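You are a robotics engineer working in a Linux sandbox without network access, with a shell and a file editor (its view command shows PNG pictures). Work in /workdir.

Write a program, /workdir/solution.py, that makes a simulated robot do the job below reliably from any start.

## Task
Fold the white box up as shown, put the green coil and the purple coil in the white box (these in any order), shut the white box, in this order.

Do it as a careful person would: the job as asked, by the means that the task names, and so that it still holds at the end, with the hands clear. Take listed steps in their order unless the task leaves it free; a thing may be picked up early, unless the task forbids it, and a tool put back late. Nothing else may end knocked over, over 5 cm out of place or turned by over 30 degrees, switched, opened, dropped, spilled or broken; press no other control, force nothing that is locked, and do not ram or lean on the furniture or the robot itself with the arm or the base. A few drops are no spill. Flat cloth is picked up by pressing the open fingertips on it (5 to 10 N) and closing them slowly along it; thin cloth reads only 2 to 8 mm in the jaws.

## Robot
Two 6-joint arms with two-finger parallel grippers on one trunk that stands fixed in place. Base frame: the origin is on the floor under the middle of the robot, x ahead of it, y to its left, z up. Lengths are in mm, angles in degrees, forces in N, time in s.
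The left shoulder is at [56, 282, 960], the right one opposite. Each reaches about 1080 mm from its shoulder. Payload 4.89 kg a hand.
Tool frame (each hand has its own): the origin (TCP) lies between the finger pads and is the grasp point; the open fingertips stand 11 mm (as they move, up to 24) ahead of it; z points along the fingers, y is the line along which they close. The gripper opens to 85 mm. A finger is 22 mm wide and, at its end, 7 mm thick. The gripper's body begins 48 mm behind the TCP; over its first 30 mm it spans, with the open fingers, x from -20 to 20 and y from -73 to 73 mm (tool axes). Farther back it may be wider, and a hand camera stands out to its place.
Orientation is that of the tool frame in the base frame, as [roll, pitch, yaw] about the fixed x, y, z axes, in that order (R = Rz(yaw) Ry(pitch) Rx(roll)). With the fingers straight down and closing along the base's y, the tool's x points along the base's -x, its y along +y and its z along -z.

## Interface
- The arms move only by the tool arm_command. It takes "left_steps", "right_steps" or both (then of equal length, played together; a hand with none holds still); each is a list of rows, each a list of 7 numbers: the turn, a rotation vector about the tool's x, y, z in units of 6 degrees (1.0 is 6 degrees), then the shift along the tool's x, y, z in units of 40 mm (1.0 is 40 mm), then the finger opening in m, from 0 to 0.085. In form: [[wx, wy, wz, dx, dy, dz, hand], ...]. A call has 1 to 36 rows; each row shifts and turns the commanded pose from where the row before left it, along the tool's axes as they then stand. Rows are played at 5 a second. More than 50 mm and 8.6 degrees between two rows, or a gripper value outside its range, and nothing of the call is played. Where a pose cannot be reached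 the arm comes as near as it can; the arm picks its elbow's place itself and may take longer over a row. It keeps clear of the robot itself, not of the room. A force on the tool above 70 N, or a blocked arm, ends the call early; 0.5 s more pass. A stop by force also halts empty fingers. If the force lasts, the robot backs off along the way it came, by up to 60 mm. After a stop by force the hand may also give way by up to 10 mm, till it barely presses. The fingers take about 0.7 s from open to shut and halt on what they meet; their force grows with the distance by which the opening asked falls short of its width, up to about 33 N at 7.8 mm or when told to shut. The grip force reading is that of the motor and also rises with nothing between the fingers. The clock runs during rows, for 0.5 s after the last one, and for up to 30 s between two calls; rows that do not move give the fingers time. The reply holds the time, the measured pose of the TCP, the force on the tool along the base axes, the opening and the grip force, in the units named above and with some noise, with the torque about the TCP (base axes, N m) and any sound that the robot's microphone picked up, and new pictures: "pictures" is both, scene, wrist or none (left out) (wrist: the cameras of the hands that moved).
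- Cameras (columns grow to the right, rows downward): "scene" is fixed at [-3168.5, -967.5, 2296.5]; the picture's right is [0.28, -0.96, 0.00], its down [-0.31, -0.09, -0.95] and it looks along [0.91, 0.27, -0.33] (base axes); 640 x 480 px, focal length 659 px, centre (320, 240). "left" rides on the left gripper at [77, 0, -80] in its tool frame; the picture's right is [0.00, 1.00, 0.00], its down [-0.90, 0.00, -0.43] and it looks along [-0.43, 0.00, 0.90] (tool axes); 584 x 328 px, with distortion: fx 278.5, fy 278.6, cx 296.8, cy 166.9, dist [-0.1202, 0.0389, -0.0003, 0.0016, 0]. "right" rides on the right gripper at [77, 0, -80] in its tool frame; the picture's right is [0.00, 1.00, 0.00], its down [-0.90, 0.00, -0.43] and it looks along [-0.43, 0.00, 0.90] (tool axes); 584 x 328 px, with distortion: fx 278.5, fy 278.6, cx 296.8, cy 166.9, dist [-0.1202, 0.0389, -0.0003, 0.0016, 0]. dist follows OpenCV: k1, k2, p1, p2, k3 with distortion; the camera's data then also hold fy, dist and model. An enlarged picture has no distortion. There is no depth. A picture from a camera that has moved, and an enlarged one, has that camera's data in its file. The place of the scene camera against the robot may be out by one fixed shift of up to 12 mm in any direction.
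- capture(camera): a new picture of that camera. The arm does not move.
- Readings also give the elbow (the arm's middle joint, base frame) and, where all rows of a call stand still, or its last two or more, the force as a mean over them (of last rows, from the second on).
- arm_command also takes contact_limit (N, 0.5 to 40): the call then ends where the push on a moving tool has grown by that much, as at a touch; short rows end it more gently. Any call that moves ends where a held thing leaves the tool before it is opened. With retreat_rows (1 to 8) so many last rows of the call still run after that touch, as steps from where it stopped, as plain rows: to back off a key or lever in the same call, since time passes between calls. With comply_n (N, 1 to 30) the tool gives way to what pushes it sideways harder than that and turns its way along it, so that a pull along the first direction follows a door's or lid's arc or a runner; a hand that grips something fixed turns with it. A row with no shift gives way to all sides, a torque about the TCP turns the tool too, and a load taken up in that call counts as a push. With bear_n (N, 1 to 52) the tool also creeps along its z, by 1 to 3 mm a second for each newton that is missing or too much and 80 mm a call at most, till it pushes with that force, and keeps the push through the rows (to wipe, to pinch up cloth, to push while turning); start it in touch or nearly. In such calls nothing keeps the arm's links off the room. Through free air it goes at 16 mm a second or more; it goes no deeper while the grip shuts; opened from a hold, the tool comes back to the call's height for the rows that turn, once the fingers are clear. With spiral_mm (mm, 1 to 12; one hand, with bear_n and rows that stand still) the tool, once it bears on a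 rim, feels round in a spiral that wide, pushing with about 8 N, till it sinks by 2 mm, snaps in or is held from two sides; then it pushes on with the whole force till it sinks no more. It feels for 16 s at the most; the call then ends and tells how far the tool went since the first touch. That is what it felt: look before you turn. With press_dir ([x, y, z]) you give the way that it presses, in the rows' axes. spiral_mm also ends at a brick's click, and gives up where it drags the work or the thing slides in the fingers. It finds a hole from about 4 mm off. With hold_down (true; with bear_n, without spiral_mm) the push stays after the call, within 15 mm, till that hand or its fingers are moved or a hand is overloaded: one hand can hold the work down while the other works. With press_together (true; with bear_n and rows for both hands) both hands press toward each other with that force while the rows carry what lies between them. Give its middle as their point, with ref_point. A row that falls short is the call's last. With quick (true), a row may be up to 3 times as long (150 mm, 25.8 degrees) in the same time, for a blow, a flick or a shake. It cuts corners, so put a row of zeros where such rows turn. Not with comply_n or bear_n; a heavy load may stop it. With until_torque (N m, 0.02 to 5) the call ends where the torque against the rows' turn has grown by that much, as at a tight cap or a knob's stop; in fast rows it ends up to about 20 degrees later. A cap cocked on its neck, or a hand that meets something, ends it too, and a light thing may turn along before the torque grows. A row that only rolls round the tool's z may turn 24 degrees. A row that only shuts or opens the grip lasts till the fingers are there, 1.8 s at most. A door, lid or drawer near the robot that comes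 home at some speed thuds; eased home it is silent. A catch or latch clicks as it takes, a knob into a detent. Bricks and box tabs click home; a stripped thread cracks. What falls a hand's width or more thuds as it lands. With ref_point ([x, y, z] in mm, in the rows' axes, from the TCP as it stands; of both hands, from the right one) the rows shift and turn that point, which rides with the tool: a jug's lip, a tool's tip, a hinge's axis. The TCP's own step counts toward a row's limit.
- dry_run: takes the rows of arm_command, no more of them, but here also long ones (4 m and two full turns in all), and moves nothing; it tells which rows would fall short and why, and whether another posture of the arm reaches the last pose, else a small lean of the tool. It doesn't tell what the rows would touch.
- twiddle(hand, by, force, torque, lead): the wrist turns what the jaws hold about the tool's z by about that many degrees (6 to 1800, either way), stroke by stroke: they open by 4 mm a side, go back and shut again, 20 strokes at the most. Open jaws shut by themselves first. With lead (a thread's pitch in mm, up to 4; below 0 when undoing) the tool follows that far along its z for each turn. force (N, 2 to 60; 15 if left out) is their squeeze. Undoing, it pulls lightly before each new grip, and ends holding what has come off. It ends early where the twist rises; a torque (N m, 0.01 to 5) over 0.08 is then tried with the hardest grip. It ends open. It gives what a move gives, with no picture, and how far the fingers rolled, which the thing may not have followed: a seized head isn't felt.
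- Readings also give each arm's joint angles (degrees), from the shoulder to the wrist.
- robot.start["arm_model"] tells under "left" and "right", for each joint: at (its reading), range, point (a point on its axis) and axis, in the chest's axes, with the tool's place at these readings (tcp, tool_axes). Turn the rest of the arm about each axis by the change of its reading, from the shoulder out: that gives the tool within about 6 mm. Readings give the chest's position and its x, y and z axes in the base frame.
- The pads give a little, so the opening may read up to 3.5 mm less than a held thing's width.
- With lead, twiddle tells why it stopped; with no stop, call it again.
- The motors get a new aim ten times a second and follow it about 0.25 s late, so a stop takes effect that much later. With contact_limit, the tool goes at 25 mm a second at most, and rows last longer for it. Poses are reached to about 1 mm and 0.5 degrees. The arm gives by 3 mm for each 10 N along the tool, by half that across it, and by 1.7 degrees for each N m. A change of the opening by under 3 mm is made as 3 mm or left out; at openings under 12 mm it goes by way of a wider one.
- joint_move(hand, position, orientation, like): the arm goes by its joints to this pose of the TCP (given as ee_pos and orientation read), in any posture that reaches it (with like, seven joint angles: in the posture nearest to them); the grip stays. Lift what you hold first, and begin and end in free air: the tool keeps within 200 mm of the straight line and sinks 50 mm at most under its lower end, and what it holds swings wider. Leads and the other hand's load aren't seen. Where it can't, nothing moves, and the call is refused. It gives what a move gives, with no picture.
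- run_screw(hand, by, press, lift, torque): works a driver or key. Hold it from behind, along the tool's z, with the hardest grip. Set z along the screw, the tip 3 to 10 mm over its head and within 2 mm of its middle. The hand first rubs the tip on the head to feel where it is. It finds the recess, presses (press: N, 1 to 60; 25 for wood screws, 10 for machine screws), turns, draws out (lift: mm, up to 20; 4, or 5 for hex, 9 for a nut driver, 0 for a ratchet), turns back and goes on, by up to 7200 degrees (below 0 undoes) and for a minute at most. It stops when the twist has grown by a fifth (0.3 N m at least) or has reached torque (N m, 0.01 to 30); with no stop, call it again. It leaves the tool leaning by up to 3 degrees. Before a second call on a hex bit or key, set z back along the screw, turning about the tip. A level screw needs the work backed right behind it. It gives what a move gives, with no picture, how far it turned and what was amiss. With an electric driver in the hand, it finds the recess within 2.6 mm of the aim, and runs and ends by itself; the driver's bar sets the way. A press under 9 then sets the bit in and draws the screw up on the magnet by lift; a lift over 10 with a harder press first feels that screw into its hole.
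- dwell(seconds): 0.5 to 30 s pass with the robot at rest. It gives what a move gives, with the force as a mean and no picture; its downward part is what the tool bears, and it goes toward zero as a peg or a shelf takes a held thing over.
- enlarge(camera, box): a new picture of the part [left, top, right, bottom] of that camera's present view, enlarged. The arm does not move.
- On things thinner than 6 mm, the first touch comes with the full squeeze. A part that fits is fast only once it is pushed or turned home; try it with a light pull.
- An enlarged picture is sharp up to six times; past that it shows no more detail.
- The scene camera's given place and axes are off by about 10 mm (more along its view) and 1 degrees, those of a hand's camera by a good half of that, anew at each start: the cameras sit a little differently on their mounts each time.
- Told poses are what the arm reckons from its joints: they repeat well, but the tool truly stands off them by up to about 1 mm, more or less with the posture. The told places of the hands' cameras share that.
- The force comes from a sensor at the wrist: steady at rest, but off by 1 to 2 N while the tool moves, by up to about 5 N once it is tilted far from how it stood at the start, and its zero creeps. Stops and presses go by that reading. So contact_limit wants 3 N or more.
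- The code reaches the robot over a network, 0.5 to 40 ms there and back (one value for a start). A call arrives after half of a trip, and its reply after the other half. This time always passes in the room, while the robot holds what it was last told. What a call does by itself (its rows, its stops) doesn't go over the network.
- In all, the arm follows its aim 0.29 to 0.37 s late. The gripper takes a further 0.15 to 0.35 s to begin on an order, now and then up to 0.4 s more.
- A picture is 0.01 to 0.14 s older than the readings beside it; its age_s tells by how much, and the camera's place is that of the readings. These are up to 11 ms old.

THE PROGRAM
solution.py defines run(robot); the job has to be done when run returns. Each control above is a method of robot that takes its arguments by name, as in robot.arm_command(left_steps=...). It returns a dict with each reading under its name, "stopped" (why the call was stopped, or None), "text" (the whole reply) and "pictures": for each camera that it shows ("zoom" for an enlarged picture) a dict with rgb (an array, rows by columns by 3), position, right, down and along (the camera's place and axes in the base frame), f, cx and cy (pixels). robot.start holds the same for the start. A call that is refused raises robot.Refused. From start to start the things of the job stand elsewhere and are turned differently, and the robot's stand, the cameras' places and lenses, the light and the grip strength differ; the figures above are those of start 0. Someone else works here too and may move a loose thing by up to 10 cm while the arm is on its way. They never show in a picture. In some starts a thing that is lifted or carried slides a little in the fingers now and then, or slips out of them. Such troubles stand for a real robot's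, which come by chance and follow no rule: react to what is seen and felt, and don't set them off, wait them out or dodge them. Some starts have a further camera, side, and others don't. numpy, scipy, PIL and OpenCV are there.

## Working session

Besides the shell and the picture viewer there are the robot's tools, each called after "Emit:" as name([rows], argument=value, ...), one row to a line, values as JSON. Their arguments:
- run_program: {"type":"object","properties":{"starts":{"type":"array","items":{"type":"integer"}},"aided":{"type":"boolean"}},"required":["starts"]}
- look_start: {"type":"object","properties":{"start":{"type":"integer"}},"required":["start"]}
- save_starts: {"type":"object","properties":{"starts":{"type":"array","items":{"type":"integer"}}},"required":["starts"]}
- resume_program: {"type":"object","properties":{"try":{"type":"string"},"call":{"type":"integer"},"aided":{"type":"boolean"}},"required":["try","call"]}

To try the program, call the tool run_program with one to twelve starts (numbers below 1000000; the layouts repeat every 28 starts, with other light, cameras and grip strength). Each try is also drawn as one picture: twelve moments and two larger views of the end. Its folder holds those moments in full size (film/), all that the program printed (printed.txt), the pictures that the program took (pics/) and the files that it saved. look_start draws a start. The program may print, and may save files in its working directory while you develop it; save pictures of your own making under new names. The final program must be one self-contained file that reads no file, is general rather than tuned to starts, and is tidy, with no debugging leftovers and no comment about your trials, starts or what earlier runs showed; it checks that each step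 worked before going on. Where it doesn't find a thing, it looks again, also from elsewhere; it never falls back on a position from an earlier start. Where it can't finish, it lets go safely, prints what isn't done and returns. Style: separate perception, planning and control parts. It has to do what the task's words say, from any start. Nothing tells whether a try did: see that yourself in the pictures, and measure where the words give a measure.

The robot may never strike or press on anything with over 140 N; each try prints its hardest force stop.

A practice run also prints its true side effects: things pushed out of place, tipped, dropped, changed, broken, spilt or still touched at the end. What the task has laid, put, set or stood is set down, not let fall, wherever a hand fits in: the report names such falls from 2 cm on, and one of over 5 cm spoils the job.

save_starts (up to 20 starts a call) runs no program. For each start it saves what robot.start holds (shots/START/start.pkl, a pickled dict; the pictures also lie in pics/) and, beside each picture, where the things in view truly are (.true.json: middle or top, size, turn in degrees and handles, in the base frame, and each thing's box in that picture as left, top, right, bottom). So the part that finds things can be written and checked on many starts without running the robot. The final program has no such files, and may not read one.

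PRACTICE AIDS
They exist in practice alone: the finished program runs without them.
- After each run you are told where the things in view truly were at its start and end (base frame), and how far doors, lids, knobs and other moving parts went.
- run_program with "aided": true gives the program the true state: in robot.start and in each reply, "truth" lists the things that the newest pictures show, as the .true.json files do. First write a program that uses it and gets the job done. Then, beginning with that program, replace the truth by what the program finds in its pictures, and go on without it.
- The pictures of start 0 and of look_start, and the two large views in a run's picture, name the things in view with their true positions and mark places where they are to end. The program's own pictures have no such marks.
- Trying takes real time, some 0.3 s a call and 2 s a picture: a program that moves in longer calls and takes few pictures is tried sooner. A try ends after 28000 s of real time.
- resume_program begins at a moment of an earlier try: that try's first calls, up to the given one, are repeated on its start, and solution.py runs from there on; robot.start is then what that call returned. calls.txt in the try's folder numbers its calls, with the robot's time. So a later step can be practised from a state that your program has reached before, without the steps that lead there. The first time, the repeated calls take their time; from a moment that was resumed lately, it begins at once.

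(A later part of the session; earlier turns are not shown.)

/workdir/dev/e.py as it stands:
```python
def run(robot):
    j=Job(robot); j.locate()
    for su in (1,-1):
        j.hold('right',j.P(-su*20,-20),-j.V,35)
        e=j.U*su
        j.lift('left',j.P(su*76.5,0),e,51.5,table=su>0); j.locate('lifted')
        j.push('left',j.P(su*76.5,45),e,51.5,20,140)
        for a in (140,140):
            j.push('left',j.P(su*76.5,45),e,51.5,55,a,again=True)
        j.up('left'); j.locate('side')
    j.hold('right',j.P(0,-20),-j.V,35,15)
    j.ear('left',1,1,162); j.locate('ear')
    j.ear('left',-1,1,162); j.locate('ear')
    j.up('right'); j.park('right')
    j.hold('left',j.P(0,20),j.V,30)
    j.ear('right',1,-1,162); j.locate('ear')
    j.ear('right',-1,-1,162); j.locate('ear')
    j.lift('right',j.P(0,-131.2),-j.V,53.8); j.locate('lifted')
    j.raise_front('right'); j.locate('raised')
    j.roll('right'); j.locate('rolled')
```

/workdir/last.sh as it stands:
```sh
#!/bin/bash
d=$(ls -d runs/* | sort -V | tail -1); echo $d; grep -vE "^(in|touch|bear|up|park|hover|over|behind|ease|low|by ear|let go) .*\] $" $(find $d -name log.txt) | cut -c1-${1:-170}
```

```bash
cd /workdir; ./last.sh 190 | grep -v ^push
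```

```text
runs/015_start2
  LOOK  [665.0, 81.0, 742.0] -1.0 0 {}
touch t=38 L p[787.5, 79.4, 766.2] e[0.0, 0.0, 0.0] F[-0.6, 0.5, 1.6] o33.6 | oF[-8.7, -3.0, 34.1] stopped in row 6 (left hand): the force on the tool changed by as much
lift t=46 L p[755.8, 80.2, 806.2] e[3.0, 0.2, 3.1] F[8.4, -0.4, 4.7] o35.2 | oF[-8.3, -2.7, 34.1] 
  LOOK lifted [665.0, 81.0, 741.0] 0.0 0 {'rs': 23.3}
  LOOK side [665.0, 81.0, 741.0] 0.0 0 {'rs': 77.2, 'rbe': -1.2, 'rfe': -1.1}
lift t=90 L p[572.4, 81.1, 800.1] e[-2.3, 0.1, 0.1] F[-4.2, 0.6, 0.8] o34.5 | oF[-0.7, -3.6, 34.6] 
  LOOK lifted [669.0, 81.0, 741.0] -1.0 0 {'ls': 23.4, 'rs': 77.1, 'rfe': -1.1, 'rbe': -1.1}
  LOOK side [669.0, 81.0, 741.0] -1.0 0 {'rs': 77.1, 'rfe': -1.1, 'ls': 76.7, 'lbe': -1.2, 'lfe': -1.2, 'rbe': -1.1}
ear t=130 L p[725.3, 117.8, 785.4] e[-0.3, -0.8, -0.6] F[-0.5, 0.8, 0.2] o0.0 | oF[-4.3, -2.6, 14.3] 
  LOOK max [669.0, 81.0, 741.0] -1.0 0 {'rbe': 159.9, 'rs': 73.2, 'ls': 76.7, 'lfe': -1.2, 'rfe': -1.1, 'lbe': -1.2}
  LOOK ear [669.0, 81.0, 741.0] -1.0 0 {'rbe': 84.4, 'ls': 76.7, 'rs': 72.4, 'lfe': -1.2, 'rfe': -1.1, 'lbe': -1.2}
ear t=143 L p[613.6, 121.2, 786.5] e[-0.2, 0.6, 0.5] F[1.1, 0.5, 0.4] o0.0 | oF[-2.1, -2.5, 15.9] 
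  LOOK max [669.0, 81.0, 741.0] -1.0 0 {'lbe': 160.2, 'ls': 72.6, 'rs': 72.4, 'rfe': -1.1, 'lfe': -1.2, 'rbe': 84.4}
  LOOK ear [669.0, 81.0, 741.0] -1.0 0 {'lbe': 84.3, 'rs': 72.4, 'ls': 72.3, 'rfe': -1.1, 'lfe': -1.2, 'rbe': 84.4}
ear t=169 R p[729.2, 31.2, 856.6] e[5.0, -10.2, 70.6] F[-0.3, -0.8, -0.1] o0.0 | oF[-5.8, 1.3, 33.7] 
  LOOK max [670.0, 81.0, 741.0] -1.0 0 {'lbe': 84.3, 'rbe': 84.4, 'ls': 72.3, 'rs': 72.4, 'rfe': -1.1, 'lfe': -1.2}
  LOOK ear [670.0, 81.0, 741.0] -1.0 0 {'lbe': 84.3, 'rbe': 84.4, 'ls': 72.3, 'rs': 72.4, 'rfe': -1.1, 'lfe': -1.2}
ear t=182 R p[613.7, 42.7, 785.3] e[0.3, -0.7, -0.7] F[0.5, -0.1, 0.6] o0.0 | oF[-5.1, 0.7, 36.0] 
  LOOK max [671.0, 81.0, 741.0] -1.0 0 {'lfe': 159.2, 'ls': 72.9, 'lbe': 84.3, 'rbe': 84.4, 'rs': 72.4, 'rfe': -1.1}
  LOOK ear [671.0, 81.0, 741.0] -1.0 0 {'lbe': 84.3, 'rbe': 84.3, 'lfe': 84.1, 'ls': 72.0, 'rs': 72.4, 'rfe': -1.1}
touch t=191 R p[668.5, -97.2, 765.0] e[0.0, 0.0, 0.0] F[-1.3, 0.1, 2.0] o34.0 | oF[-4.2, 0.4, 35.7] stopped in row 7 (right hand): the force on the tool changed by as muc
lift t=200 R p[669.2, -64.1, 806.6] e[0.1, -2.1, 3.0] F[0.9, -9.5, 7.1] o35.6 | oF[-2.9, 2.7, 35.2] 
  LOOK lifted [671.0, 81.0, 741.0] -2.0 0 {'iw': 17.4, 'lbe': 84.3, 'rbe': 84.3, 'wt': -0.7, 'ls': 72.0, 'rs': 72.4, 'lfe': 84.1, 'rfe': -1.1}
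raise t=205 R p[665.9, -62.5, 824.5] e[-0.1, 0.9, -0.5] F[-0.1, -1.2, -1.0] o34.0 | oF[-2.7, 2.7, 35.3] 
  LOOK  [671.0, 81.0, 741.0] -2.0 0 {'lbe': 84.3, 'rbe': 84.3, 'iw': 17.9, 'wt': -0.6, 'ls': 72.0, 'rs': 72.4, 'lfe': 84.1, 'rfe': -1.1}
raise t=208 R p[667.5, -19.8, 855.8] e[0.0, -0.2, -0.5] F[-0.4, -0.9, -0.6] o34.0 | oF[-2.4, 2.6, 35.3] 
  LOOK  [671.0, 81.0, 741.0] -2.0 0 {'lbe': 84.3, 'rbe': 84.3, 'ls': 72.0, 'rs': 72.4, 'lfe': 84.1, 'wt': -0.6, 'iw': 17.9, 'rfe': -1.1}
raise t=211 R p[669.2, 33.1, 861.7] e[-0.1, 1.1, 0.5] F[-0.1, -0.9, -0.4] o34.0 | oF[-2.3, 2.5, 35.3] 
  LOOK  [671.0, 81.0, 741.0] -2.0 0 {'lbe': 84.3, 'rbe': 84.3, 'ls': 72.0, 'rs': 72.4, 'lfe': 84.1, 'rfe': -1.1, 'wt': -0.6, 'iw': 17.9}
raise t=213 R p[670.3, 48.9, 850.7] e[0.4, 0.6, 0.6] F[0.0, -1.5, -0.1] o34.0 | oF[-2.4, 2.5, 35.5] 
  LOOK  [671.0, 81.0, 741.0] -2.0 0 {'lbe': 84.3, 'rbe': 84.3, 'ls': 72.0, 'rs': 72.4, 'lfe': 84.1, 'rfe': -1.1, 'wt': -0.6, 'iw': 17.9}
  LOOK  [671.0, 81.0, 741.0] -2.0 0 {'iw': 17.9, 'lbe': 84.3, 'rbe': 84.3, 'wt': -0.6, 'ls': 72.0, 'rs': 72.4, 'lfe': 84.1, 'rfe': -1.1}
  LOOK raised [671.0, 81.0, 741.0] -2.0 0 {'lbe': 84.3, 'rbe': 84.3, 'ls': 72.0, 'rs': 72.4, 'lfe': 84.1, 'iw': 17.9, 'wt': -0.6, 'rfe': -1.1}
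W0 28.234781611251517
roll75 t=224 R p[669.9, 35.5, 839.3] e[0.5, 0.5, 1.0] F[0.4, 0.5, 1.4] o28.1 | oF[-1.7, 1.9, 35.3] 
  LOOK  [672.0, 81.0, 741.0] -2.0 0 {'lbe': 84.3, 'rbe': 84.3, 'ls': 72.0, 'lfe': 84.1, 'rs': 72.4, 'rfe': -1.1, 'wt': -0.6, 'iw': 17.9}
roll100 t=227 R p[669.6, 28.2, 821.4] e[0.5, 0.4, 1.0] F[0.4, 0.6, 0.8] o35.6 | oF[-1.5, 2.3, 35.5] 
  LOOK  [672.0, 81.0, 741.0] -2.0 0 {'lbe': 84.3, 'rbe': 84.3, 'lfe': 84.1, 'ls': 72.0, 'rs': 72.4, 'wt': -0.6, 'rfe': -1.1, 'iw': 17.9}
roll125 t=231 R p[669.4, 23.2, 801.6] e[0.5, 1.0, 1.2] F[-0.3, -0.1, 0.2] o39.6 | oF[-1.9, 1.9, 34.9] 
  LOOK  [672.0, 81.0, 741.0] -2.0 0 {'lfe': 84.1, 'lbe': 84.3, 'rbe': 84.3, 'ls': 72.0, 'rs': 72.4, 'wt': -0.6, 'rfe': -1.1, 'iw': 17.9}
roll150 t=234 R p[669.7, 16.7, 790.7] e[1.0, 0.7, 0.7] F[-0.1, -0.1, 0.5] o26.9 | oF[-1.8, 1.7, 35.1] 
  LOOK  [672.0, 81.0, 741.0] -2.0 0 {'lfe': 84.1, 'lbe': 84.3, 'rbe': 84.3, 'wt': -0.6, 'ls': 72.0, 'rs': 72.4, 'rfe': -1.1, 'iw': 17.8}
roll165 t=237 R p[669.5, 12.9, 786.7] e[0.9, 0.9, 0.9] F[-0.1, 0.5, 0.5] o19.6 | oF[-1.4, 1.7, 34.9] 
  LOOK  [672.0, 81.0, 741.0] -2.0 0 {'lfe': 84.1, 'lbe': 84.3, 'rbe': 84.3, 'wt': -0.6, 'ls': 72.0, 'rs': 72.4, 'rfe': -1.1, 'iw': 17.8}
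roll176 t=240 R p[669.3, 9.2, 784.6] e[0.8, 0.3, 0.7] F[0.0, 0.0, 0.5] o13.6 | oF[-1.4, 1.9, 35.0] 
  LOOK  [672.0, 81.0, 741.0] -2.0 0 {'lfe': 84.1, 'lbe': 84.3, 'wt': -0.6, 'rbe': 84.3, 'ls': 72.0, 'rs': 72.4, 'rfe': -1.1, 'iw': 17.8}
squeeze t=242 R p[668.8, 9.1, 784.2] e[0.4, 1.4, 0.7] F[0.1, -0.3, 0.4] o0.0 | oF[-1.4, 1.6, 35.1] 
  LOOK  [672.0, 81.0, 741.0] -2.0 0 {'lfe': 84.1, 'lbe': 84.3, 'wt': -0.6, 'rbe': 84.3, 'ls': 72.0, 'rs': 72.4, 'rfe': -1.1, 'iw': 17.8}
open t=245 R p[668.9, 8.5, 784.4] e[0.5, 0.8, 0.9] F[0.2, -0.2, 0.3] o29.9 | oF[-1.4, 1.7, 35.0] 
  LOOK  [672.0, 81.0, 741.0] -2.0 0 {'lfe': 84.1, 'lbe': 84.3, 'wt': -0.6, 'rbe': 84.3, 'ls': 72.0, 'rs': 72.4, 'rfe': -1.1, 'iw': 17.8}
  LOOK rolled [672.0, 81.0, 741.0] -2.0 0 {'lbe': 84.3, 'rbe': 84.3, 'ls': 72.0, 'rs': 72.4, 'lfe': 84.1, 'rfe': -1.1, 'wt': -0.6, 'iw': 17.8}
```

```bash
cd /workdir; cat dev/lib.py; cat mk.sh last.sh; ls runs | tail
```

```text
import numpy as np, cv2, json
from scipy.spatial.transform import Rotation as Rot
A=lambda *a: np.array(a,float)
def unit(v): v=np.asarray(v,float); return v/np.linalg.norm(v)
def rot(axis,deg): return Rot.from_rotvec(unit(axis)*np.radians(deg)).as_matrix()
X,Y,Z=np.eye(3)
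DOWN=np.diag([-1.,1,-1])
def frame(z,y):
    z=unit(z); y=unit(np.asarray(y,float)-np.dot(y,z)*z); return np.column_stack([np.cross(y,z),y,z])
LOG=open('log.txt','w')
def log(*a):
    print(*a,file=LOG); LOG.flush()
def f1(v): return np.round(np.asarray(v,float),1).tolist()
class Bot:
    def __init__(s,robot):
        s.robot=robot; s.r=robot.start; s.g={h:min(.085,max(0,s.r[h+'_opening']/1000)) for h in('left','right')}
        s.cmd={h:s.pose(h) for h in s.g}; s.th={}; s.take(s.r); s.n=0
    def take(s,r):
        for t in r.get('truth') or []: s.th[t['name']]=t
    def pose(s,h): return np.array(s.r[h+'_ee_pos'],float),Rot.from_euler('xyz',s.r[h+'_orientation'],degrees=True).as_matrix()
    def force(s,h): return np.array(s.r[h+'_wrist_force'])
    def go(s,left=None,right=None,step=30,turn=6,hold=0,tag='',**kw):
        """left/right: list of (p,R,g) waypoints, same length"""
        W={h:w for h,w in(('left',left),('right',right)) if w is not None}
        W={h:([w] if isinstance(w,tuple) else w) for h,w in W.items()}
        rows={h:[] for h in W}; cur={h:s.cmd[h] for h in W}
        for k in range(len(next(iter(W.values())))):
            n=1
            for h in W:
                p,R,g=W[h][k]; p0,R0=cur[h]
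                n=max(n,np.linalg.norm(p-p0)/step,np.degrees(Rot.from_matrix(R0.T@R).magnitude())/turn)
            n=int(np.ceil(n-1e-6))
            for h in W:
                p,R1,g=W[h][k]; p0,R=cur[h]; rv=Rot.from_matrix(R.T@R1).as_rotvec()/n
                if g is not None: s.g[h]=g/1000
                for i in range(n):
                    rows[h].append([float(x) for x in list(np.degrees(rv)/6)+list(R.T@(p-p0)/n/40)+[s.g[h]]]); R=R@Rot.from_rotvec(rv).as_matrix()
                cur[h]=(np.array(p,float),R1)
        for h in W: rows[h]+=[[0.]*6+[s.g[h]]]*hold
        N=len(rows[h])
        for i in range(0,N,36):
            k=dict(kw)
            if i+36<N: k.pop('pictures',None)
            s.r=s.robot.arm_command(**{h+'_steps':rows[h][i:i+36] for h in W},**k); s.take(s.r)
            if s.r['stopped']: break
        for h in W: s.cmd[h]=s.pose(h) if (s.r['stopped'] or 'bear_n' in kw or 'comply_n' in kw) else cur[h]
        s.show(tag,W)
        return s.r['stopped']
    def show(s,tag,W):
        extra=[l for l in s.r['text'].split('\n') if l.split(':')[0] not in s.r and not l.startswith(('head','left joints allow','right joints allow','truth'))]
        log(tag,'t=%.0f'%s.r['time'],*['%s p%s e%s F%s o%.1f'%(h[0].upper(),f1(s.pose(h)[0]),f1(s.pose(h)[0]-s.cmd[h][0]),f1(s.force(h)),s.r[h+'_opening']) for h in W],*['| oF%s'%f1(s.force(h)) for h in s.g if h not in W],(s.r['stopped'] or '')[:70],*[e[:200] for e in extra])
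    def look(s,cam='scene',tag=''):
        r=s.robot.capture(camera=cam); s.take(r)
        b=s.th.get('white box',{})
        log('  LOOK',tag,b.get('centre'),b.get('yaw'),b.get('tilt'),{''.join(w[0] for w in t['name'].split()[2:]) +('' if 'lid' not in t['name'] else '*'):t['now'] for t in r.get('truth') or [] if abs(t.get('now',0))>0.5})
        return r
    def box(s):
        t=s.th['white box']; c=np.array(t['centre'],float); c[2]=740
        num=den=0
        ref={'lid flap':(0,291.5),'lid':(0,199.2)}
        a=np.radians(t['yaw'])
        return c,rot(Z,t['yaw'])
#!/bin/bash
cat dev/lib.py dev/sk.py ${1:-dev/e.py} > solution.py; python3 -m py_compile solution.py
#!/bin/bash
d=$(ls -d runs/* | sort -V | tail -1); echo $d; grep -vE "^(in|touch|bear|up|park|hover|over|behind|ease|low|by ear|let go) .*\] $" $(find $d -name log.txt) | cut -c1-${1:-170}
006_start2
007_start15
008_start2
009_start2
010_start2
011_start2
012_start2
013_start2
014_start2
015_start2
```

```bash
cd /workdir; cat dev/sk.py; cat dev/e.py
```

```text
def tiplen(g): return 11+57.15*(np.sqrt(1-(g/114.3-0.0924)**2)-0.759)
class Job:
    def __init__(s,robot):
        s.b=Bot(robot); s.robot=robot
    def locate(s,tag=''):
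        b=s.b; b.look(tag=tag); t=b.th['white box']
        s.c=A(t['centre'][0],t['centre'][1],740); s.B=rot(Z,t['yaw']); s.U,s.V=s.B[:,0],s.B[:,1]
    def P(s,u,v,w=0): return s.c+s.B@A(u,v,w)
    def D(s,u,v,w=0): return s.B@A(u,v,w)
    def mv(s,h,w,**k):
        st=s.b.go(**{h:w},**k)
        if st and 'held thing' in st: st=s.b.go(**{h:w[-1] if isinstance(w,list) else w},**k)
        return st
    def sync(s,h): s.b.cmd[h]=s.b.pose(h)
    def up(s,h,w=110):
        s.sync(h); p,R=s.b.cmd[h]; s.mv(h,(A(p[0],p[1],max(p[2],740+w)),R,None),tag='up'); s.sync(h)
    def park(s,h):
        s.up(h); sg=1 if h=='left' else -1
        s.mv(h,(A(s.c[0]-40,s.c[1]+sg*330,940),DOWN,None),tag='park')
    def hold(s,h,at,lean,deg,n=35,g=0):
        lean=unit(lean); z=-Z*np.cos(np.radians(deg))-lean*np.sin(np.radians(deg))
        y=np.cross(Z,lean); R=frame(z,y)
        if (R[:,0]@lean)<0: R=frame(z,-y)
        if abs(lean[0])<0.5: R=frame(z,lean); R=R if R[0,0]<0 else frame(z,-lean)
        s.up(h)
        T=A(0,0,tiplen(g))
        s.mv(h,[(at+90*Z-R@T,R,g),(at+16*Z-R@T,R,g)],tag='hover')
        s.mv(h,s.b.cmd[h]+(g,),tag='bear',bear_n=n,hold=8,hold_down=True,press_dir=[float(x) for x in R.T@-Z])
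    def toolfor(s,h,e,tilt):
        away=A(-1,0.9 if h=='left' else -0.9,0)
        z=-Z*np.cos(np.radians(tilt))-e*np.sin(np.radians(tilt))
        R=frame(z,e); sg=1
        if R[:,0]@away<0: R=frame(z,-e); sg=-1
        return R,sg
    def lift(s,h,H,e,L,table=True,N=15,top=52,g=34):
        b=s.b; R,sg=s.toolfor(h,e,5 if table else 20); T=A(0,sg*g/2,tiplen(g)); at=lambda p:(p-R@T,R,g)
        s.up(h)
        s.mv(h,[at(H+e*(L+8)+Z*90),at(H+e*(L+8)+Z*6)],tag='over')
        if table: s.mv(h,at(H+e*(L+8)-Z*6),tag='touch',contact_limit=4,step=1.5)
        else: s.mv(h,at(H+e*(L+8)-Z*4),tag='low')
        f0=b.force(h)@e
        d=10
        for i in range(8):
            s.mv(h,(b.cmd[h][0]-e*d,R,g),hold=2,step=2.5,tag='in')
            f=b.force(h)@e-f0
            if f>N-2: break
            d=(N-f)/3.0 if f>2.5 else 4
        p0=b.cmd[h][0]; squeeze=(b.pose(h)[0]-p0)@e
        Lr=L-squeeze-1
        s.mv(h,[(p0-e*(L-squeeze)+Lr*(e*np.cos(t)+Z*np.sin(t)),R,g) for t in np.radians(np.arange(4,top+1,4))],hold=2,tag='lift')
        s.mv(h,[(b.cmd[h][0]+e*14+Z*8,R,g)],tag='let go',step=4)
    def push(s,h,H,e,L,a0,a1,g=34,r=None,again=False):
        r=r or L-10
        R,sg=s.toolfor(h,e,0); T=A(0,sg*g/2,tiplen(g)); at=lambda p:(p-R@T,R,g)
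        def pt(a):
            t=np.radians(a)
            if a<=90: return H+e*(L*np.cos(t)+1.5*np.sin(t))+Z*max(3,1.5+L*np.sin(t)-(L-r))
            return H+e*(r*np.cos(t)+1.5*np.sin(t))+Z*(1.5+r*np.sin(t)-1.5*np.cos(t))
        if not again: s.mv(h,[at(H+e*(L+8)+Z*60),at(H+e*(L+8)+Z*4)],tag='behind')
        s.mv(h,[at(pt(a)) for a in np.linspace(a0,a1,int((a1-a0)/7))],hold=2,tag='push')
        s.mv(h,[at(pt(a)) for a in np.linspace(a1,min(a1-70,85),8)]+[at(pt(55))],tag='ease')
    def ear(s,h,su,sv,a1,side=78):
        t=np.radians(side); ax=s.D(su*np.cos(t),0,np.sin(t)); n=s.D(-su*np.sin(t),0,np.cos(t))
        H=s.P(su*76.5,sv*73.2,1.5)+ax*15
        e=s.V*sv
        def pt(a):
            t=np.radians(a); d=e*np.cos(t)+n*np.sin(t); m=e*np.sin(t)-n*np.cos(t)
            R=frame(-(ax+0.14*m),s.V)
            hull=np.array([(sx*x,sy*y,24.5-z) for sx in(1,-1) for sy in(1,-1) for x,y,z in((11,6.5,0),(8,13,8),(8,13.5,30),(11,6.5,36))])@R.T
            return (H+d*42+m*(1.5+(-hull@m).max()+24.5*(R[:,2]@m))-R[:,2]*24.5,R,0)
        s.up(h); p=pt(-40)
        s.mv(h,[(p[0]+70*ax,p[1],0),p],tag='by ear')
        s.mv(h,[pt(a) for a in np.linspace(-40,a1,22)],hold=2,tag='ear')
        s.b.look(tag='max')
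        s.mv(h,[pt(a) for a in np.linspace(a1,60,10)],tag='ease')
        s.up(h)
    def chain(s,th,ps,r):
        d=lambda a: s.D(0,-np.cos(np.radians(a)),np.sin(np.radians(a)))
        return s.P(0,-76.5,1.5)+51.2*d(th)+6.8*d(th+ps/2)+r*d(th+ps)+1.5*d(th+ps-90), d(th+ps), d(th+ps-90)
    def raise_front(s,h):
        e=-s.V; g=34; lam=15
        R,sg=s.toolfor(h,e,lam); T=A(0,sg*g/2,tiplen(g)); at=lambda p:(p-R@T,R,g)
        def pt(th,ps):
            if th+ps<90-lam: p=s.chain(th,ps,50.4)[0]+R[:,2]*13; p[2]=max(p[2],745); return p
            return s.chain(th,ps,37.4)[0]
        s.mv(h,[at(s.P(0,-195,60)),at(s.P(0,-195,5))],tag='behind')
        for a,b_ in ((0,30),(30,60),(60,92)):
            s.mv(h,[at(pt(t,22)) for t in np.linspace(a,b_,7)],hold=2,tag='raise'); s.b.look()
        s.mv(h,[at(pt(92,p)) for p in np.linspace(22,50,5)],hold=2,tag='raise'); s.b.look()
        s.mv(h,[at(pt(t,p)) for t,p in np.linspace((92,50),(30,10),12)],tag='ease'); s.b.look()
        s.up(h,150)
    def roll(s,h):
        e=-s.V
        K=s.P(0,-78,54.2)
        def pose(th,ps,W=None):
            beta=np.interp(ps,[20,65,85,130],[0,20,20,0]); r=np.interp(ps,[90,150],[38,34])
            R,sg=s.toolfor(h,e,-beta); inw=-sg*R[:,1]; z=R[:,2]
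            p,d,n=s.chain(th,ps,r)
            v=min((inw*y-z*k for y,k in((0,0),(6.5,0),(11,4),(13,8.5))),key=lambda q:q@n)
            tip=p-v
            W=W or max((tip-K)@inw+0.5,0)
            return (tip-inw*W/2-z*tiplen(W),R,W)
        W0=pose(90,75)[2]; log('W0',W0)
        p=pose(25,10,W0)
        s.mv(h,[(p[0]+60*Z,p[1],W0),p],tag='behind')
        s.mv(h,[pose(t,p,W0) for t,p in np.linspace((25,10),(91,30),12)]+[pose(91,p,W0) for p in range(35,76,5)],hold=2,tag='roll75'); s.b.look()
        for a,b_ in ((75,100),(100,125),(125,150),(150,165),(165,176)):
            s.mv(h,[pose(90,p) for p in np.linspace(a,b_,10)],hold=2,tag='roll%d'%b_); s.b.look()
        p,R,W=pose(90,180)
        s.mv(h,(p,R,0),hold=5,tag='squeeze'); s.b.look()
        s.mv(h,(p,R,30),hold=5,tag='open'); s.b.look()
        s.up(h,150)
    def drag(s,h,goal,yaw=0,grip=(0,40)):
        b=s.b; g=85; R=s.B@DOWN; s.up(h)
        p=s.P(*grip,3+11)
        s.mv(h,[(p+80*Z,R,g),(p+6*Z,R,g)],tag='over')
        s.mv(h,(p+6*Z,R,g),bear_n=14,hold=4,tag='bear')
        B=rot(Z,yaw); q=A(*goal,0)+B@A(*grip,0); q[2]=b.cmd[h][0][2]
        s.mv(h,(q,B@DOWN,g),bear_n=14,step=8,turn=2,tag='drag')
        s.up(h,60)
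def run(robot):
    j=Job(robot); j.locate()
    for su in (1,-1):
        j.hold('right',j.P(-su*20,-20),-j.V,35)
        e=j.U*su
        j.lift('left',j.P(su*76.5,0),e,51.5,table=su>0); j.locate('lifted')
        j.push('left',j.P(su*76.5,45),e,51.5,20,140)
        for a in (140,140):
            j.push('left',j.P(su*76.5,45),e,51.5,55,a,again=True)
        j.up('left'); j.locate('side')
    j.hold('right',j.P(0,-20),-j.V,35,15)
    j.ear('left',1,1,162); j.locate('ear')
    j.ear('left',-1,1,162); j.locate('ear')
    j.up('right'); j.park('right')
    j.hold('left',j.P(0,20),j.V,30)
    j.ear('right',1,-1,162); j.locate('ear')
    j.ear('right',-1,-1,162); j.locate('ear')
    j.lift('right',j.P(0,-131.2),-j.V,53.8); j.locate('lifted')
    j.raise_front('right'); j.locate('raised')
    j.roll('right'); j.locate('rolled')
```

```bash
cd /workdir; cat runs/015_start2/log.txt | cut -c1-260 | tail -70; cat runs/015_start2/calls.txt | cut -c1-100 | tail -60
```

```text
  LOOK ear [669.0, 81.0, 741.0] -1.0 0 {'rbe': 84.4, 'ls': 76.7, 'rs': 72.4, 'lfe': -1.2, 'rfe': -1.1, 'lbe': -1.2}
up t=135 L p[729.4, 190.2, 850.2] e[-0.1, 0.0, -0.1] F[0.0, 0.7, -0.3] o0.0 | oF[-3.8, -2.6, 14.3] 
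by ear t=138 L p[545.8, 177.3, 772.3] e[-0.2, 0.4, 0.9] F[0.8, 0.4, 0.5] o0.0 | oF[-2.4, -2.7, 14.2] 
ear t=143 L p[613.6, 121.2, 786.5] e[-0.2, 0.6, 0.5] F[1.1, 0.5, 0.4] o0.0 | oF[-2.1, -2.5, 15.9] 
  LOOK max [669.0, 81.0, 741.0] -1.0 0 {'lbe': 160.2, 'ls': 72.6, 'rs': 72.4, 'rfe': -1.1, 'lfe': -1.2, 'rbe': 84.4}
ease t=146 L p[612.7, 193.2, 786.0] e[0.1, 0.6, 0.5] F[1.0, 0.0, -0.3] o0.0 | oF[-2.5, -3.2, 16.0] 
up t=147 L p[612.1, 192.9, 849.8] e[-0.6, -0.3, -0.2] F[0.8, 0.6, -0.5] o0.0 | oF[-2.0, -2.6, 15.9] 
  LOOK ear [669.0, 81.0, 741.0] -1.0 0 {'lbe': 84.3, 'rs': 72.4, 'ls': 72.3, 'rfe': -1.1, 'lfe': -1.2, 'rbe': 84.4}
up t=149 R p[669.0, 47.3, 842.5] e[-0.1, 0.3, -7.5] F[-0.4, -2.0, -1.3] o0.0 | oF[0.7, 0.5, -0.5] 
up t=150 R p[669.0, 47.3, 849.8] e[0.0, 0.0, -0.2] F[-0.6, -1.7, -1.0] o0.0 | oF[0.9, 0.4, -0.5] 
park t=153 R p[627.6, -248.1, 940.5] e[-1.4, 0.9, 0.5] F[0.0, -0.1, 0.0] o0.0 | oF[0.8, 0.5, -0.6] 
up t=154 L p[612.3, 192.8, 850.4] e[-0.1, 0.0, 0.4] F[1.0, 0.5, -0.6] o0.0 | oF[0.5, 0.1, 0.0] 
hover t=157 L p[668.9, 113.4, 777.6] e[-0.7, 0.1, 0.4] F[1.0, 0.4, -1.1] o0.0 | oF[0.5, 0.1, -0.1] 
bear t=159 L p[668.8, 113.9, 764.7] e[0.0, 0.0, 0.0] F[-7.9, 1.8, 34.4] o0.0 | oF[-0.1, 0.0, -0.1] 
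up t=161 R p[628.1, -248.2, 940.8] e[1.2, -0.4, -0.2] F[-0.3, 0.2, 0.1] o0.0 | oF[-7.4, 1.6, 34.4] 
by ear t=164 R p[797.3, -24.6, 843.4] e[5.3, -9.7, 72.0] F[-0.2, -1.0, 0.9] o0.0 | oF[-6.3, 1.6, 33.4] 
ear t=169 R p[729.2, 31.2, 856.6] e[5.0, -10.2, 70.6] F[-0.3, -0.8, -0.1] o0.0 | oF[-5.8, 1.3, 33.7] 
  LOOK max [670.0, 81.0, 741.0] -1.0 0 {'lbe': 84.3, 'rbe': 84.4, 'ls': 72.3, 'rs': 72.4, 'rfe': -1.1, 'lfe': -1.2}
ease t=172 R p[729.9, -41.4, 855.8] e[4.5, -10.8, 70.3] F[-0.1, -1.3, 0.0] o0.0 | oF[-5.8, 1.4, 33.8] 
up t=173 R p[729.9, -41.3, 855.8] e[0.0, 0.1, 0.0] F[-0.1, -1.5, 0.3] o0.0 | oF[-5.3, 1.3, 33.8] 
  LOOK ear [670.0, 81.0, 741.0] -1.0 0 {'lbe': 84.3, 'rbe': 84.4, 'ls': 72.3, 'rs': 72.4, 'rfe': -1.1, 'lfe': -1.2}
up t=174 R p[730.0, -41.3, 855.9] e[0.1, 0.0, 0.1] F[-0.1, -1.1, 0.2] o0.0 | oF[-5.4, 1.1, 33.6] 
by ear t=177 R p[544.2, -10.9, 771.9] e[0.5, -0.4, 0.5] F[-0.5, 0.5, 0.7] o0.0 | oF[-5.7, 0.6, 36.3] 
ear t=182 R p[613.7, 42.7, 785.3] e[0.3, -0.7, -0.7] F[0.5, -0.1, 0.6] o0.0 | oF[-5.1, 0.7, 36.0] 
  LOOK max [671.0, 81.0, 741.0] -1.0 0 {'lfe': 159.2, 'ls': 72.9, 'lbe': 84.3, 'rbe': 84.4, 'rs': 72.4, 'rfe': -1.1}
ease t=185 R p[610.3, -29.2, 785.5] e[0.5, -0.7, -0.0] F[0.1, 0.8, 0.0] o0.0 | oF[-4.5, 0.7, 35.6] 
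up t=186 R p[609.5, -28.8, 849.7] e[-0.8, 0.4, -0.3] F[-0.2, 0.1, -0.2] o0.0 | oF[-4.3, 1.0, 35.6] 
  LOOK ear [671.0, 81.0, 741.0] -1.0 0 {'lbe': 84.3, 'rbe': 84.3, 'lfe': 84.1, 'ls': 72.0, 'rs': 72.4, 'rfe': -1.1}
up t=187 R p[609.7, -28.7, 849.8] e[0.2, 0.1, -0.2] F[-0.6, 0.2, -0.1] o0.0 | oF[-4.2, 0.7, 35.8] 
over t=189 R p[668.1, -97.5, 771.3] e[0.2, -0.4, 0.3] F[-0.2, -0.6, 0.0] o34.0 | oF[-4.3, 0.4, 35.5] 
touch t=191 R p[668.5, -97.2, 765.0] e[0.0, 0.0, 0.0] F[-1.3, 0.1, 2.0] o34.0 | oF[-4.2, 0.4, 35.7] stopped in row 7 (right hand): the force on the tool changed by as muc
in t=193 R p[668.2, -87.3, 765.2] e[-0.5, -0.1, 0.2] F[-0.1, -3.5, 1.2] o34.5 | oF[-4.0, 0.6, 35.6] 
in t=195 R p[668.4, -86.4, 765.0] e[-0.3, -3.0, 0.0] F[-0.2, -10.1, 1.6] o35.6 | oF[-3.8, 1.1, 35.5] 
in t=196 R p[668.4, -85.6, 764.7] e[-0.4, -3.8, -0.3] F[0.1, -14.0, -0.1] o36.1 | oF[-3.7, 1.7, 35.5] 
lift t=200 R p[669.2, -64.1, 806.6] e[0.1, -2.1, 3.0] F[0.9, -9.5, 7.1] o35.6 | oF[-2.9, 2.7, 35.2] 
let go t=201 R p[668.3, -75.4, 811.6] e[-0.6, 0.6, 0.0] F[0.3, 0.3, -0.3] o34.0 | oF[-3.1, 2.4, 35.6] 
  LOOK lifted [671.0, 81.0, 741.0] -2.0 0 {'iw': 17.4, 'lbe': 84.3, 'rbe': 84.3, 'wt': -0.7, 'ls': 72.0, 'rs': 72.4, 'lfe': 84.1, 'rfe': -1.1}
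behind t=203 R p[664.2, -102.9, 771.7] e[-0.4, 0.7, -0.5] F[0.1, -0.9, -0.2] o34.0 | oF[-2.8, 2.9, 35.2] 
raise t=205 R p[665.9, -62.5, 824.5] e[-0.1, 0.9, -0.5] F[-0.1, -1.2, -1.0] o34.0 | oF[-2.7, 2.7, 35.3] 
  LOOK  [671.0, 81.0, 741.0] -2.0 0 {'lbe': 84.3, 'rbe': 84.3, 'iw': 17.9, 'wt': -0.6, 'ls': 72.0, 'rs': 72.4, 'lfe': 84.1, 'rfe': -1.1}
raise t=208 R p[667.5, -19.8, 855.8] e[0.0, -0.2, -0.5] F[-0.4, -0.9, -0.6] o34.0 | oF[-2.4, 2.6, 35.3] 
  LOOK  [671.0, 81.0, 741.0] -2.0 0 {'lbe': 84.3, 'rbe': 84.3, 'ls': 72.0, 'rs': 72.4, 'lfe': 84.1, 'wt': -0.6, 'iw': 17.9, 'rfe': -1.1}
raise t=211 R p[669.2, 33.1, 861.7] e[-0.1, 1.1, 0.5] F[-0.1, -0.9, -0.4] o34.0 | oF[-2.3, 2.5, 35.3] 
  LOOK  [671.0, 81.0, 741.0] -2.0 0 {'lbe': 84.3, 'rbe': 84.3, 'ls': 72.0, 'rs': 72.4, 'lfe': 84.1, 'rfe': -1.1, 'wt': -0.6, 'iw': 17.9}
raise t=213 R p[670.3, 48.9, 850.7] e[0.4, 0.6, 0.6] F[0.0, -1.5, -0.1] o34.0 | oF[-2.4, 2.5, 35.5] 
  LOOK  [671.0, 81.0, 741.0] -2.0 0 {'lbe': 84.3, 'rbe': 84.3, 'ls': 72.0, 'rs': 72.4, 'lfe': 84.1, 'rfe': -1.1, 'wt': -0.6, 'iw': 17.9}
ease t=216 R p[665.8, -70.6, 816.5] e[0.1, 0.6, -0.3] F[0.1, -0.9, 0.2] o34.0 | oF[-2.3, 2.5, 35.6] 
  LOOK  [671.0, 81.0, 741.0] -2.0 0 {'iw': 17.9, 'lbe': 84.3, 'rbe': 84.3, 'wt': -0.6, 'ls': 72.0, 'rs': 72.4, 'lfe': 84.1, 'rfe': -1.1}
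up t=217 R p[664.9, -71.1, 890.1] e[-0.9, -0.5, 0.1] F[0.2, -0.8, -0.6] o34.0 | oF[-1.6, 2.5, 35.1] 
  LOOK raised [671.0, 81.0, 741.0] -2.0 0 {'lbe': 84.3, 'rbe': 84.3, 'ls': 72.0, 'rs': 72.4, 'lfe': 84.1, 'iw': 17.9, 'wt': -0.6, 'rfe': -1.1}
W0 28.234781611251517
behind t=219 R p[664.6, -106.2, 802.6] e[0.2, 0.6, -0.1] F[0.2, -0.3, 0.4] o28.1 | oF[-2.5, 2.2, 36.0] 
roll75 t=224 R p[669.9, 35.5, 839.3] e[0.5, 0.5, 1.0] F[0.4, 0.5, 1.4] o28.1 | oF[-1.7, 1.9, 35.3] 
  LOOK  [672.0, 81.0, 741.0] -2.0 0 {'lbe': 84.3, 'rbe': 84.3, 'ls': 72.0, 'lfe': 84.1, 'rs': 72.4, 'rfe': -1.1, 'wt': -0.6, 'iw': 17.9}
roll100 t=227 R p[669.6, 28.2, 821.4] e[0.5, 0.4, 1.0] F[0.4, 0.6, 0.8] o35.6 | oF[-1.5, 2.3, 35.5] 
  LOOK  [672.0, 81.0, 741.0] -2.0 0 {'lbe': 84.3, 'rbe': 84.3, 'lfe': 84.1, 'ls': 72.0, 'rs': 72.4, 'wt': -0.6, 'rfe': -1.1, 'iw': 17.9}
roll125 t=231 R p[669.4, 23.2, 801.6] e[0.5, 1.0, 1.2] F[-0.3, -0.1, 0.2] o39.6 | oF[-1.9, 1.9, 34.9] 
  LOOK  [672.0, 81.0, 741.0] -2.0 0 {'lfe': 84.1, 'lbe': 84.3, 'rbe': 84.3, 'ls': 72.0, 'rs': 72.4, 'wt': -0.6, 'rfe': -1.1, 'iw': 17.9}
roll150 t=234 R p[669.7, 16.7, 790.7] e[1.0, 0.7, 0.7] F[-0.1, -0.1, 0.5] o26.9 | oF[-1.8, 1.7, 35.1] 
  LOOK  [672.0, 81.0, 741.0] -2.0 0 {'lfe': 84.1, 'lbe': 84.3, 'rbe': 84.3, 'wt': -0.6, 'ls': 72.0, 'rs': 72.4, 'rfe': -1.1, 'iw': 17.8}
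roll165 t=237 R p[669.5, 12.9, 786.7] e[0.9, 0.9, 0.9] F[-0.1, 0.5, 0.5] o19.6 | oF[-1.4, 1.7, 34.9] 
  LOOK  [672.0, 81.0, 741.0] -2.0 0 {'lfe': 84.1, 'lbe': 84.3, 'rbe': 84.3, 'wt': -0.6, 'ls': 72.0, 'rs': 72.4, 'rfe': -1.1, 'iw': 17.8}
roll176 t=240 R p[669.3, 9.2, 784.6] e[0.8, 0.3, 0.7] F[0.0, 0.0, 0.5] o13.6 | oF[-1.4, 1.9, 35.0] 
  LOOK  [672.0, 81.0, 741.0] -2.0 0 {'lfe': 84.1, 'lbe': 84.3, 'wt': -0.6, 'rbe': 84.3, 'ls': 72.0, 'rs': 72.4, 'rfe': -1.1, 'iw': 17.8}
squeeze t=242 R p[668.8, 9.1, 784.2] e[0.4, 1.4, 0.7] F[0.1, -0.3, 0.4] o0.0 | oF[-1.4, 1.6, 35.1] 
  LOOK  [672.0, 81.0, 741.0] -2.0 0 {'lfe': 84.1, 'lbe': 84.3, 'wt': -0.6, 'rbe': 84.3, 'ls': 72.0, 'rs': 72.4, 'rfe': -1.1, 'iw': 17.8}
open t=245 R p[668.9, 8.5, 784.4] e[0.5, 0.8, 0.9] F[0.2, -0.2, 0.3] o29.9 | oF[-1.4, 1.7, 35.0] 
  LOOK  [672.0, 81.0, 741.0] -2.0 0 {'lfe': 84.1, 'lbe': 84.3, 'wt': -0.6, 'rbe': 84.3, 'ls': 72.0, 'rs': 72.4, 'rfe': -1.1, 'iw': 17.8}
up t=246 R p[668.9, 7.9, 889.6] e[0.0, -0.6, -0.4] F[0.2, -0.3, 0.2] o29.9 | oF[-1.1, 1.7, 34.8] 
  LOOK rolled [672.0, 81.0, 741.0] -2.0 0 {'lbe': 84.3, 'rbe': 84.3, 'ls': 72.0, 'rs': 72.4, 'lfe': 84.1, 'rfe': -1.1, 'wt': -0.6, 'iw': 17.8}
78 149.7 s arm_command
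79 152.6 s arm_command
80 154.4 s arm_command
81 156.7 s arm_command
82 159.2 s arm_command
83 161.0 s arm_command
84 163.9 s arm_command
85 169.4 s arm_command
86 169.4 s capture
87 172.2 s arm_command
88 173.1 s arm_command
89 173.1 s capture
90 174.0 s arm_command
91 176.7 s arm_command
92 182.2 s arm_command
93 182.3 s capture
94 185.0 s arm_command
95 186.3 s arm_command
96 186.3 s capture
97 187.2 s arm_command
98 189.3 s arm_command
99 191.3 s arm_command
100 193.2 s arm_command
101 194.7 s arm_command
102 196.0 s arm_command
103 199.7 s arm_command
104 201.4 s arm_command
105 201.4 s capture
106 202.9 s arm_command
107 205.4 s arm_command
108 205.5 s capture
109 208.0 s arm_command
110 208.0 s capture
111 210.6 s arm_command
112 210.6 s capture
113 212.7 s arm_command
114 212.7 s capture
115 215.9 s arm_command
116 215.9 s capture
117 217.2 s arm_command
118 217.2 s capture
119 219.0 s arm_command
120 224.3 s arm_command
121 224.3 s capture
122 227.4 s arm_command
123 227.4 s capture
124 230.6 s arm_command
125 230.6 s capture
126 233.7 s arm_command
127 233.8 s capture
128 237.1 s arm_command
129 237.2 s capture
130 240.4 s arm_command
131 240.4 s capture
132 242.3 s arm_command
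133 242.4 s capture
134 244.9 s arm_command
135 244.9 s capture
136 246.4 s arm_command
137 246.4 s capture
```

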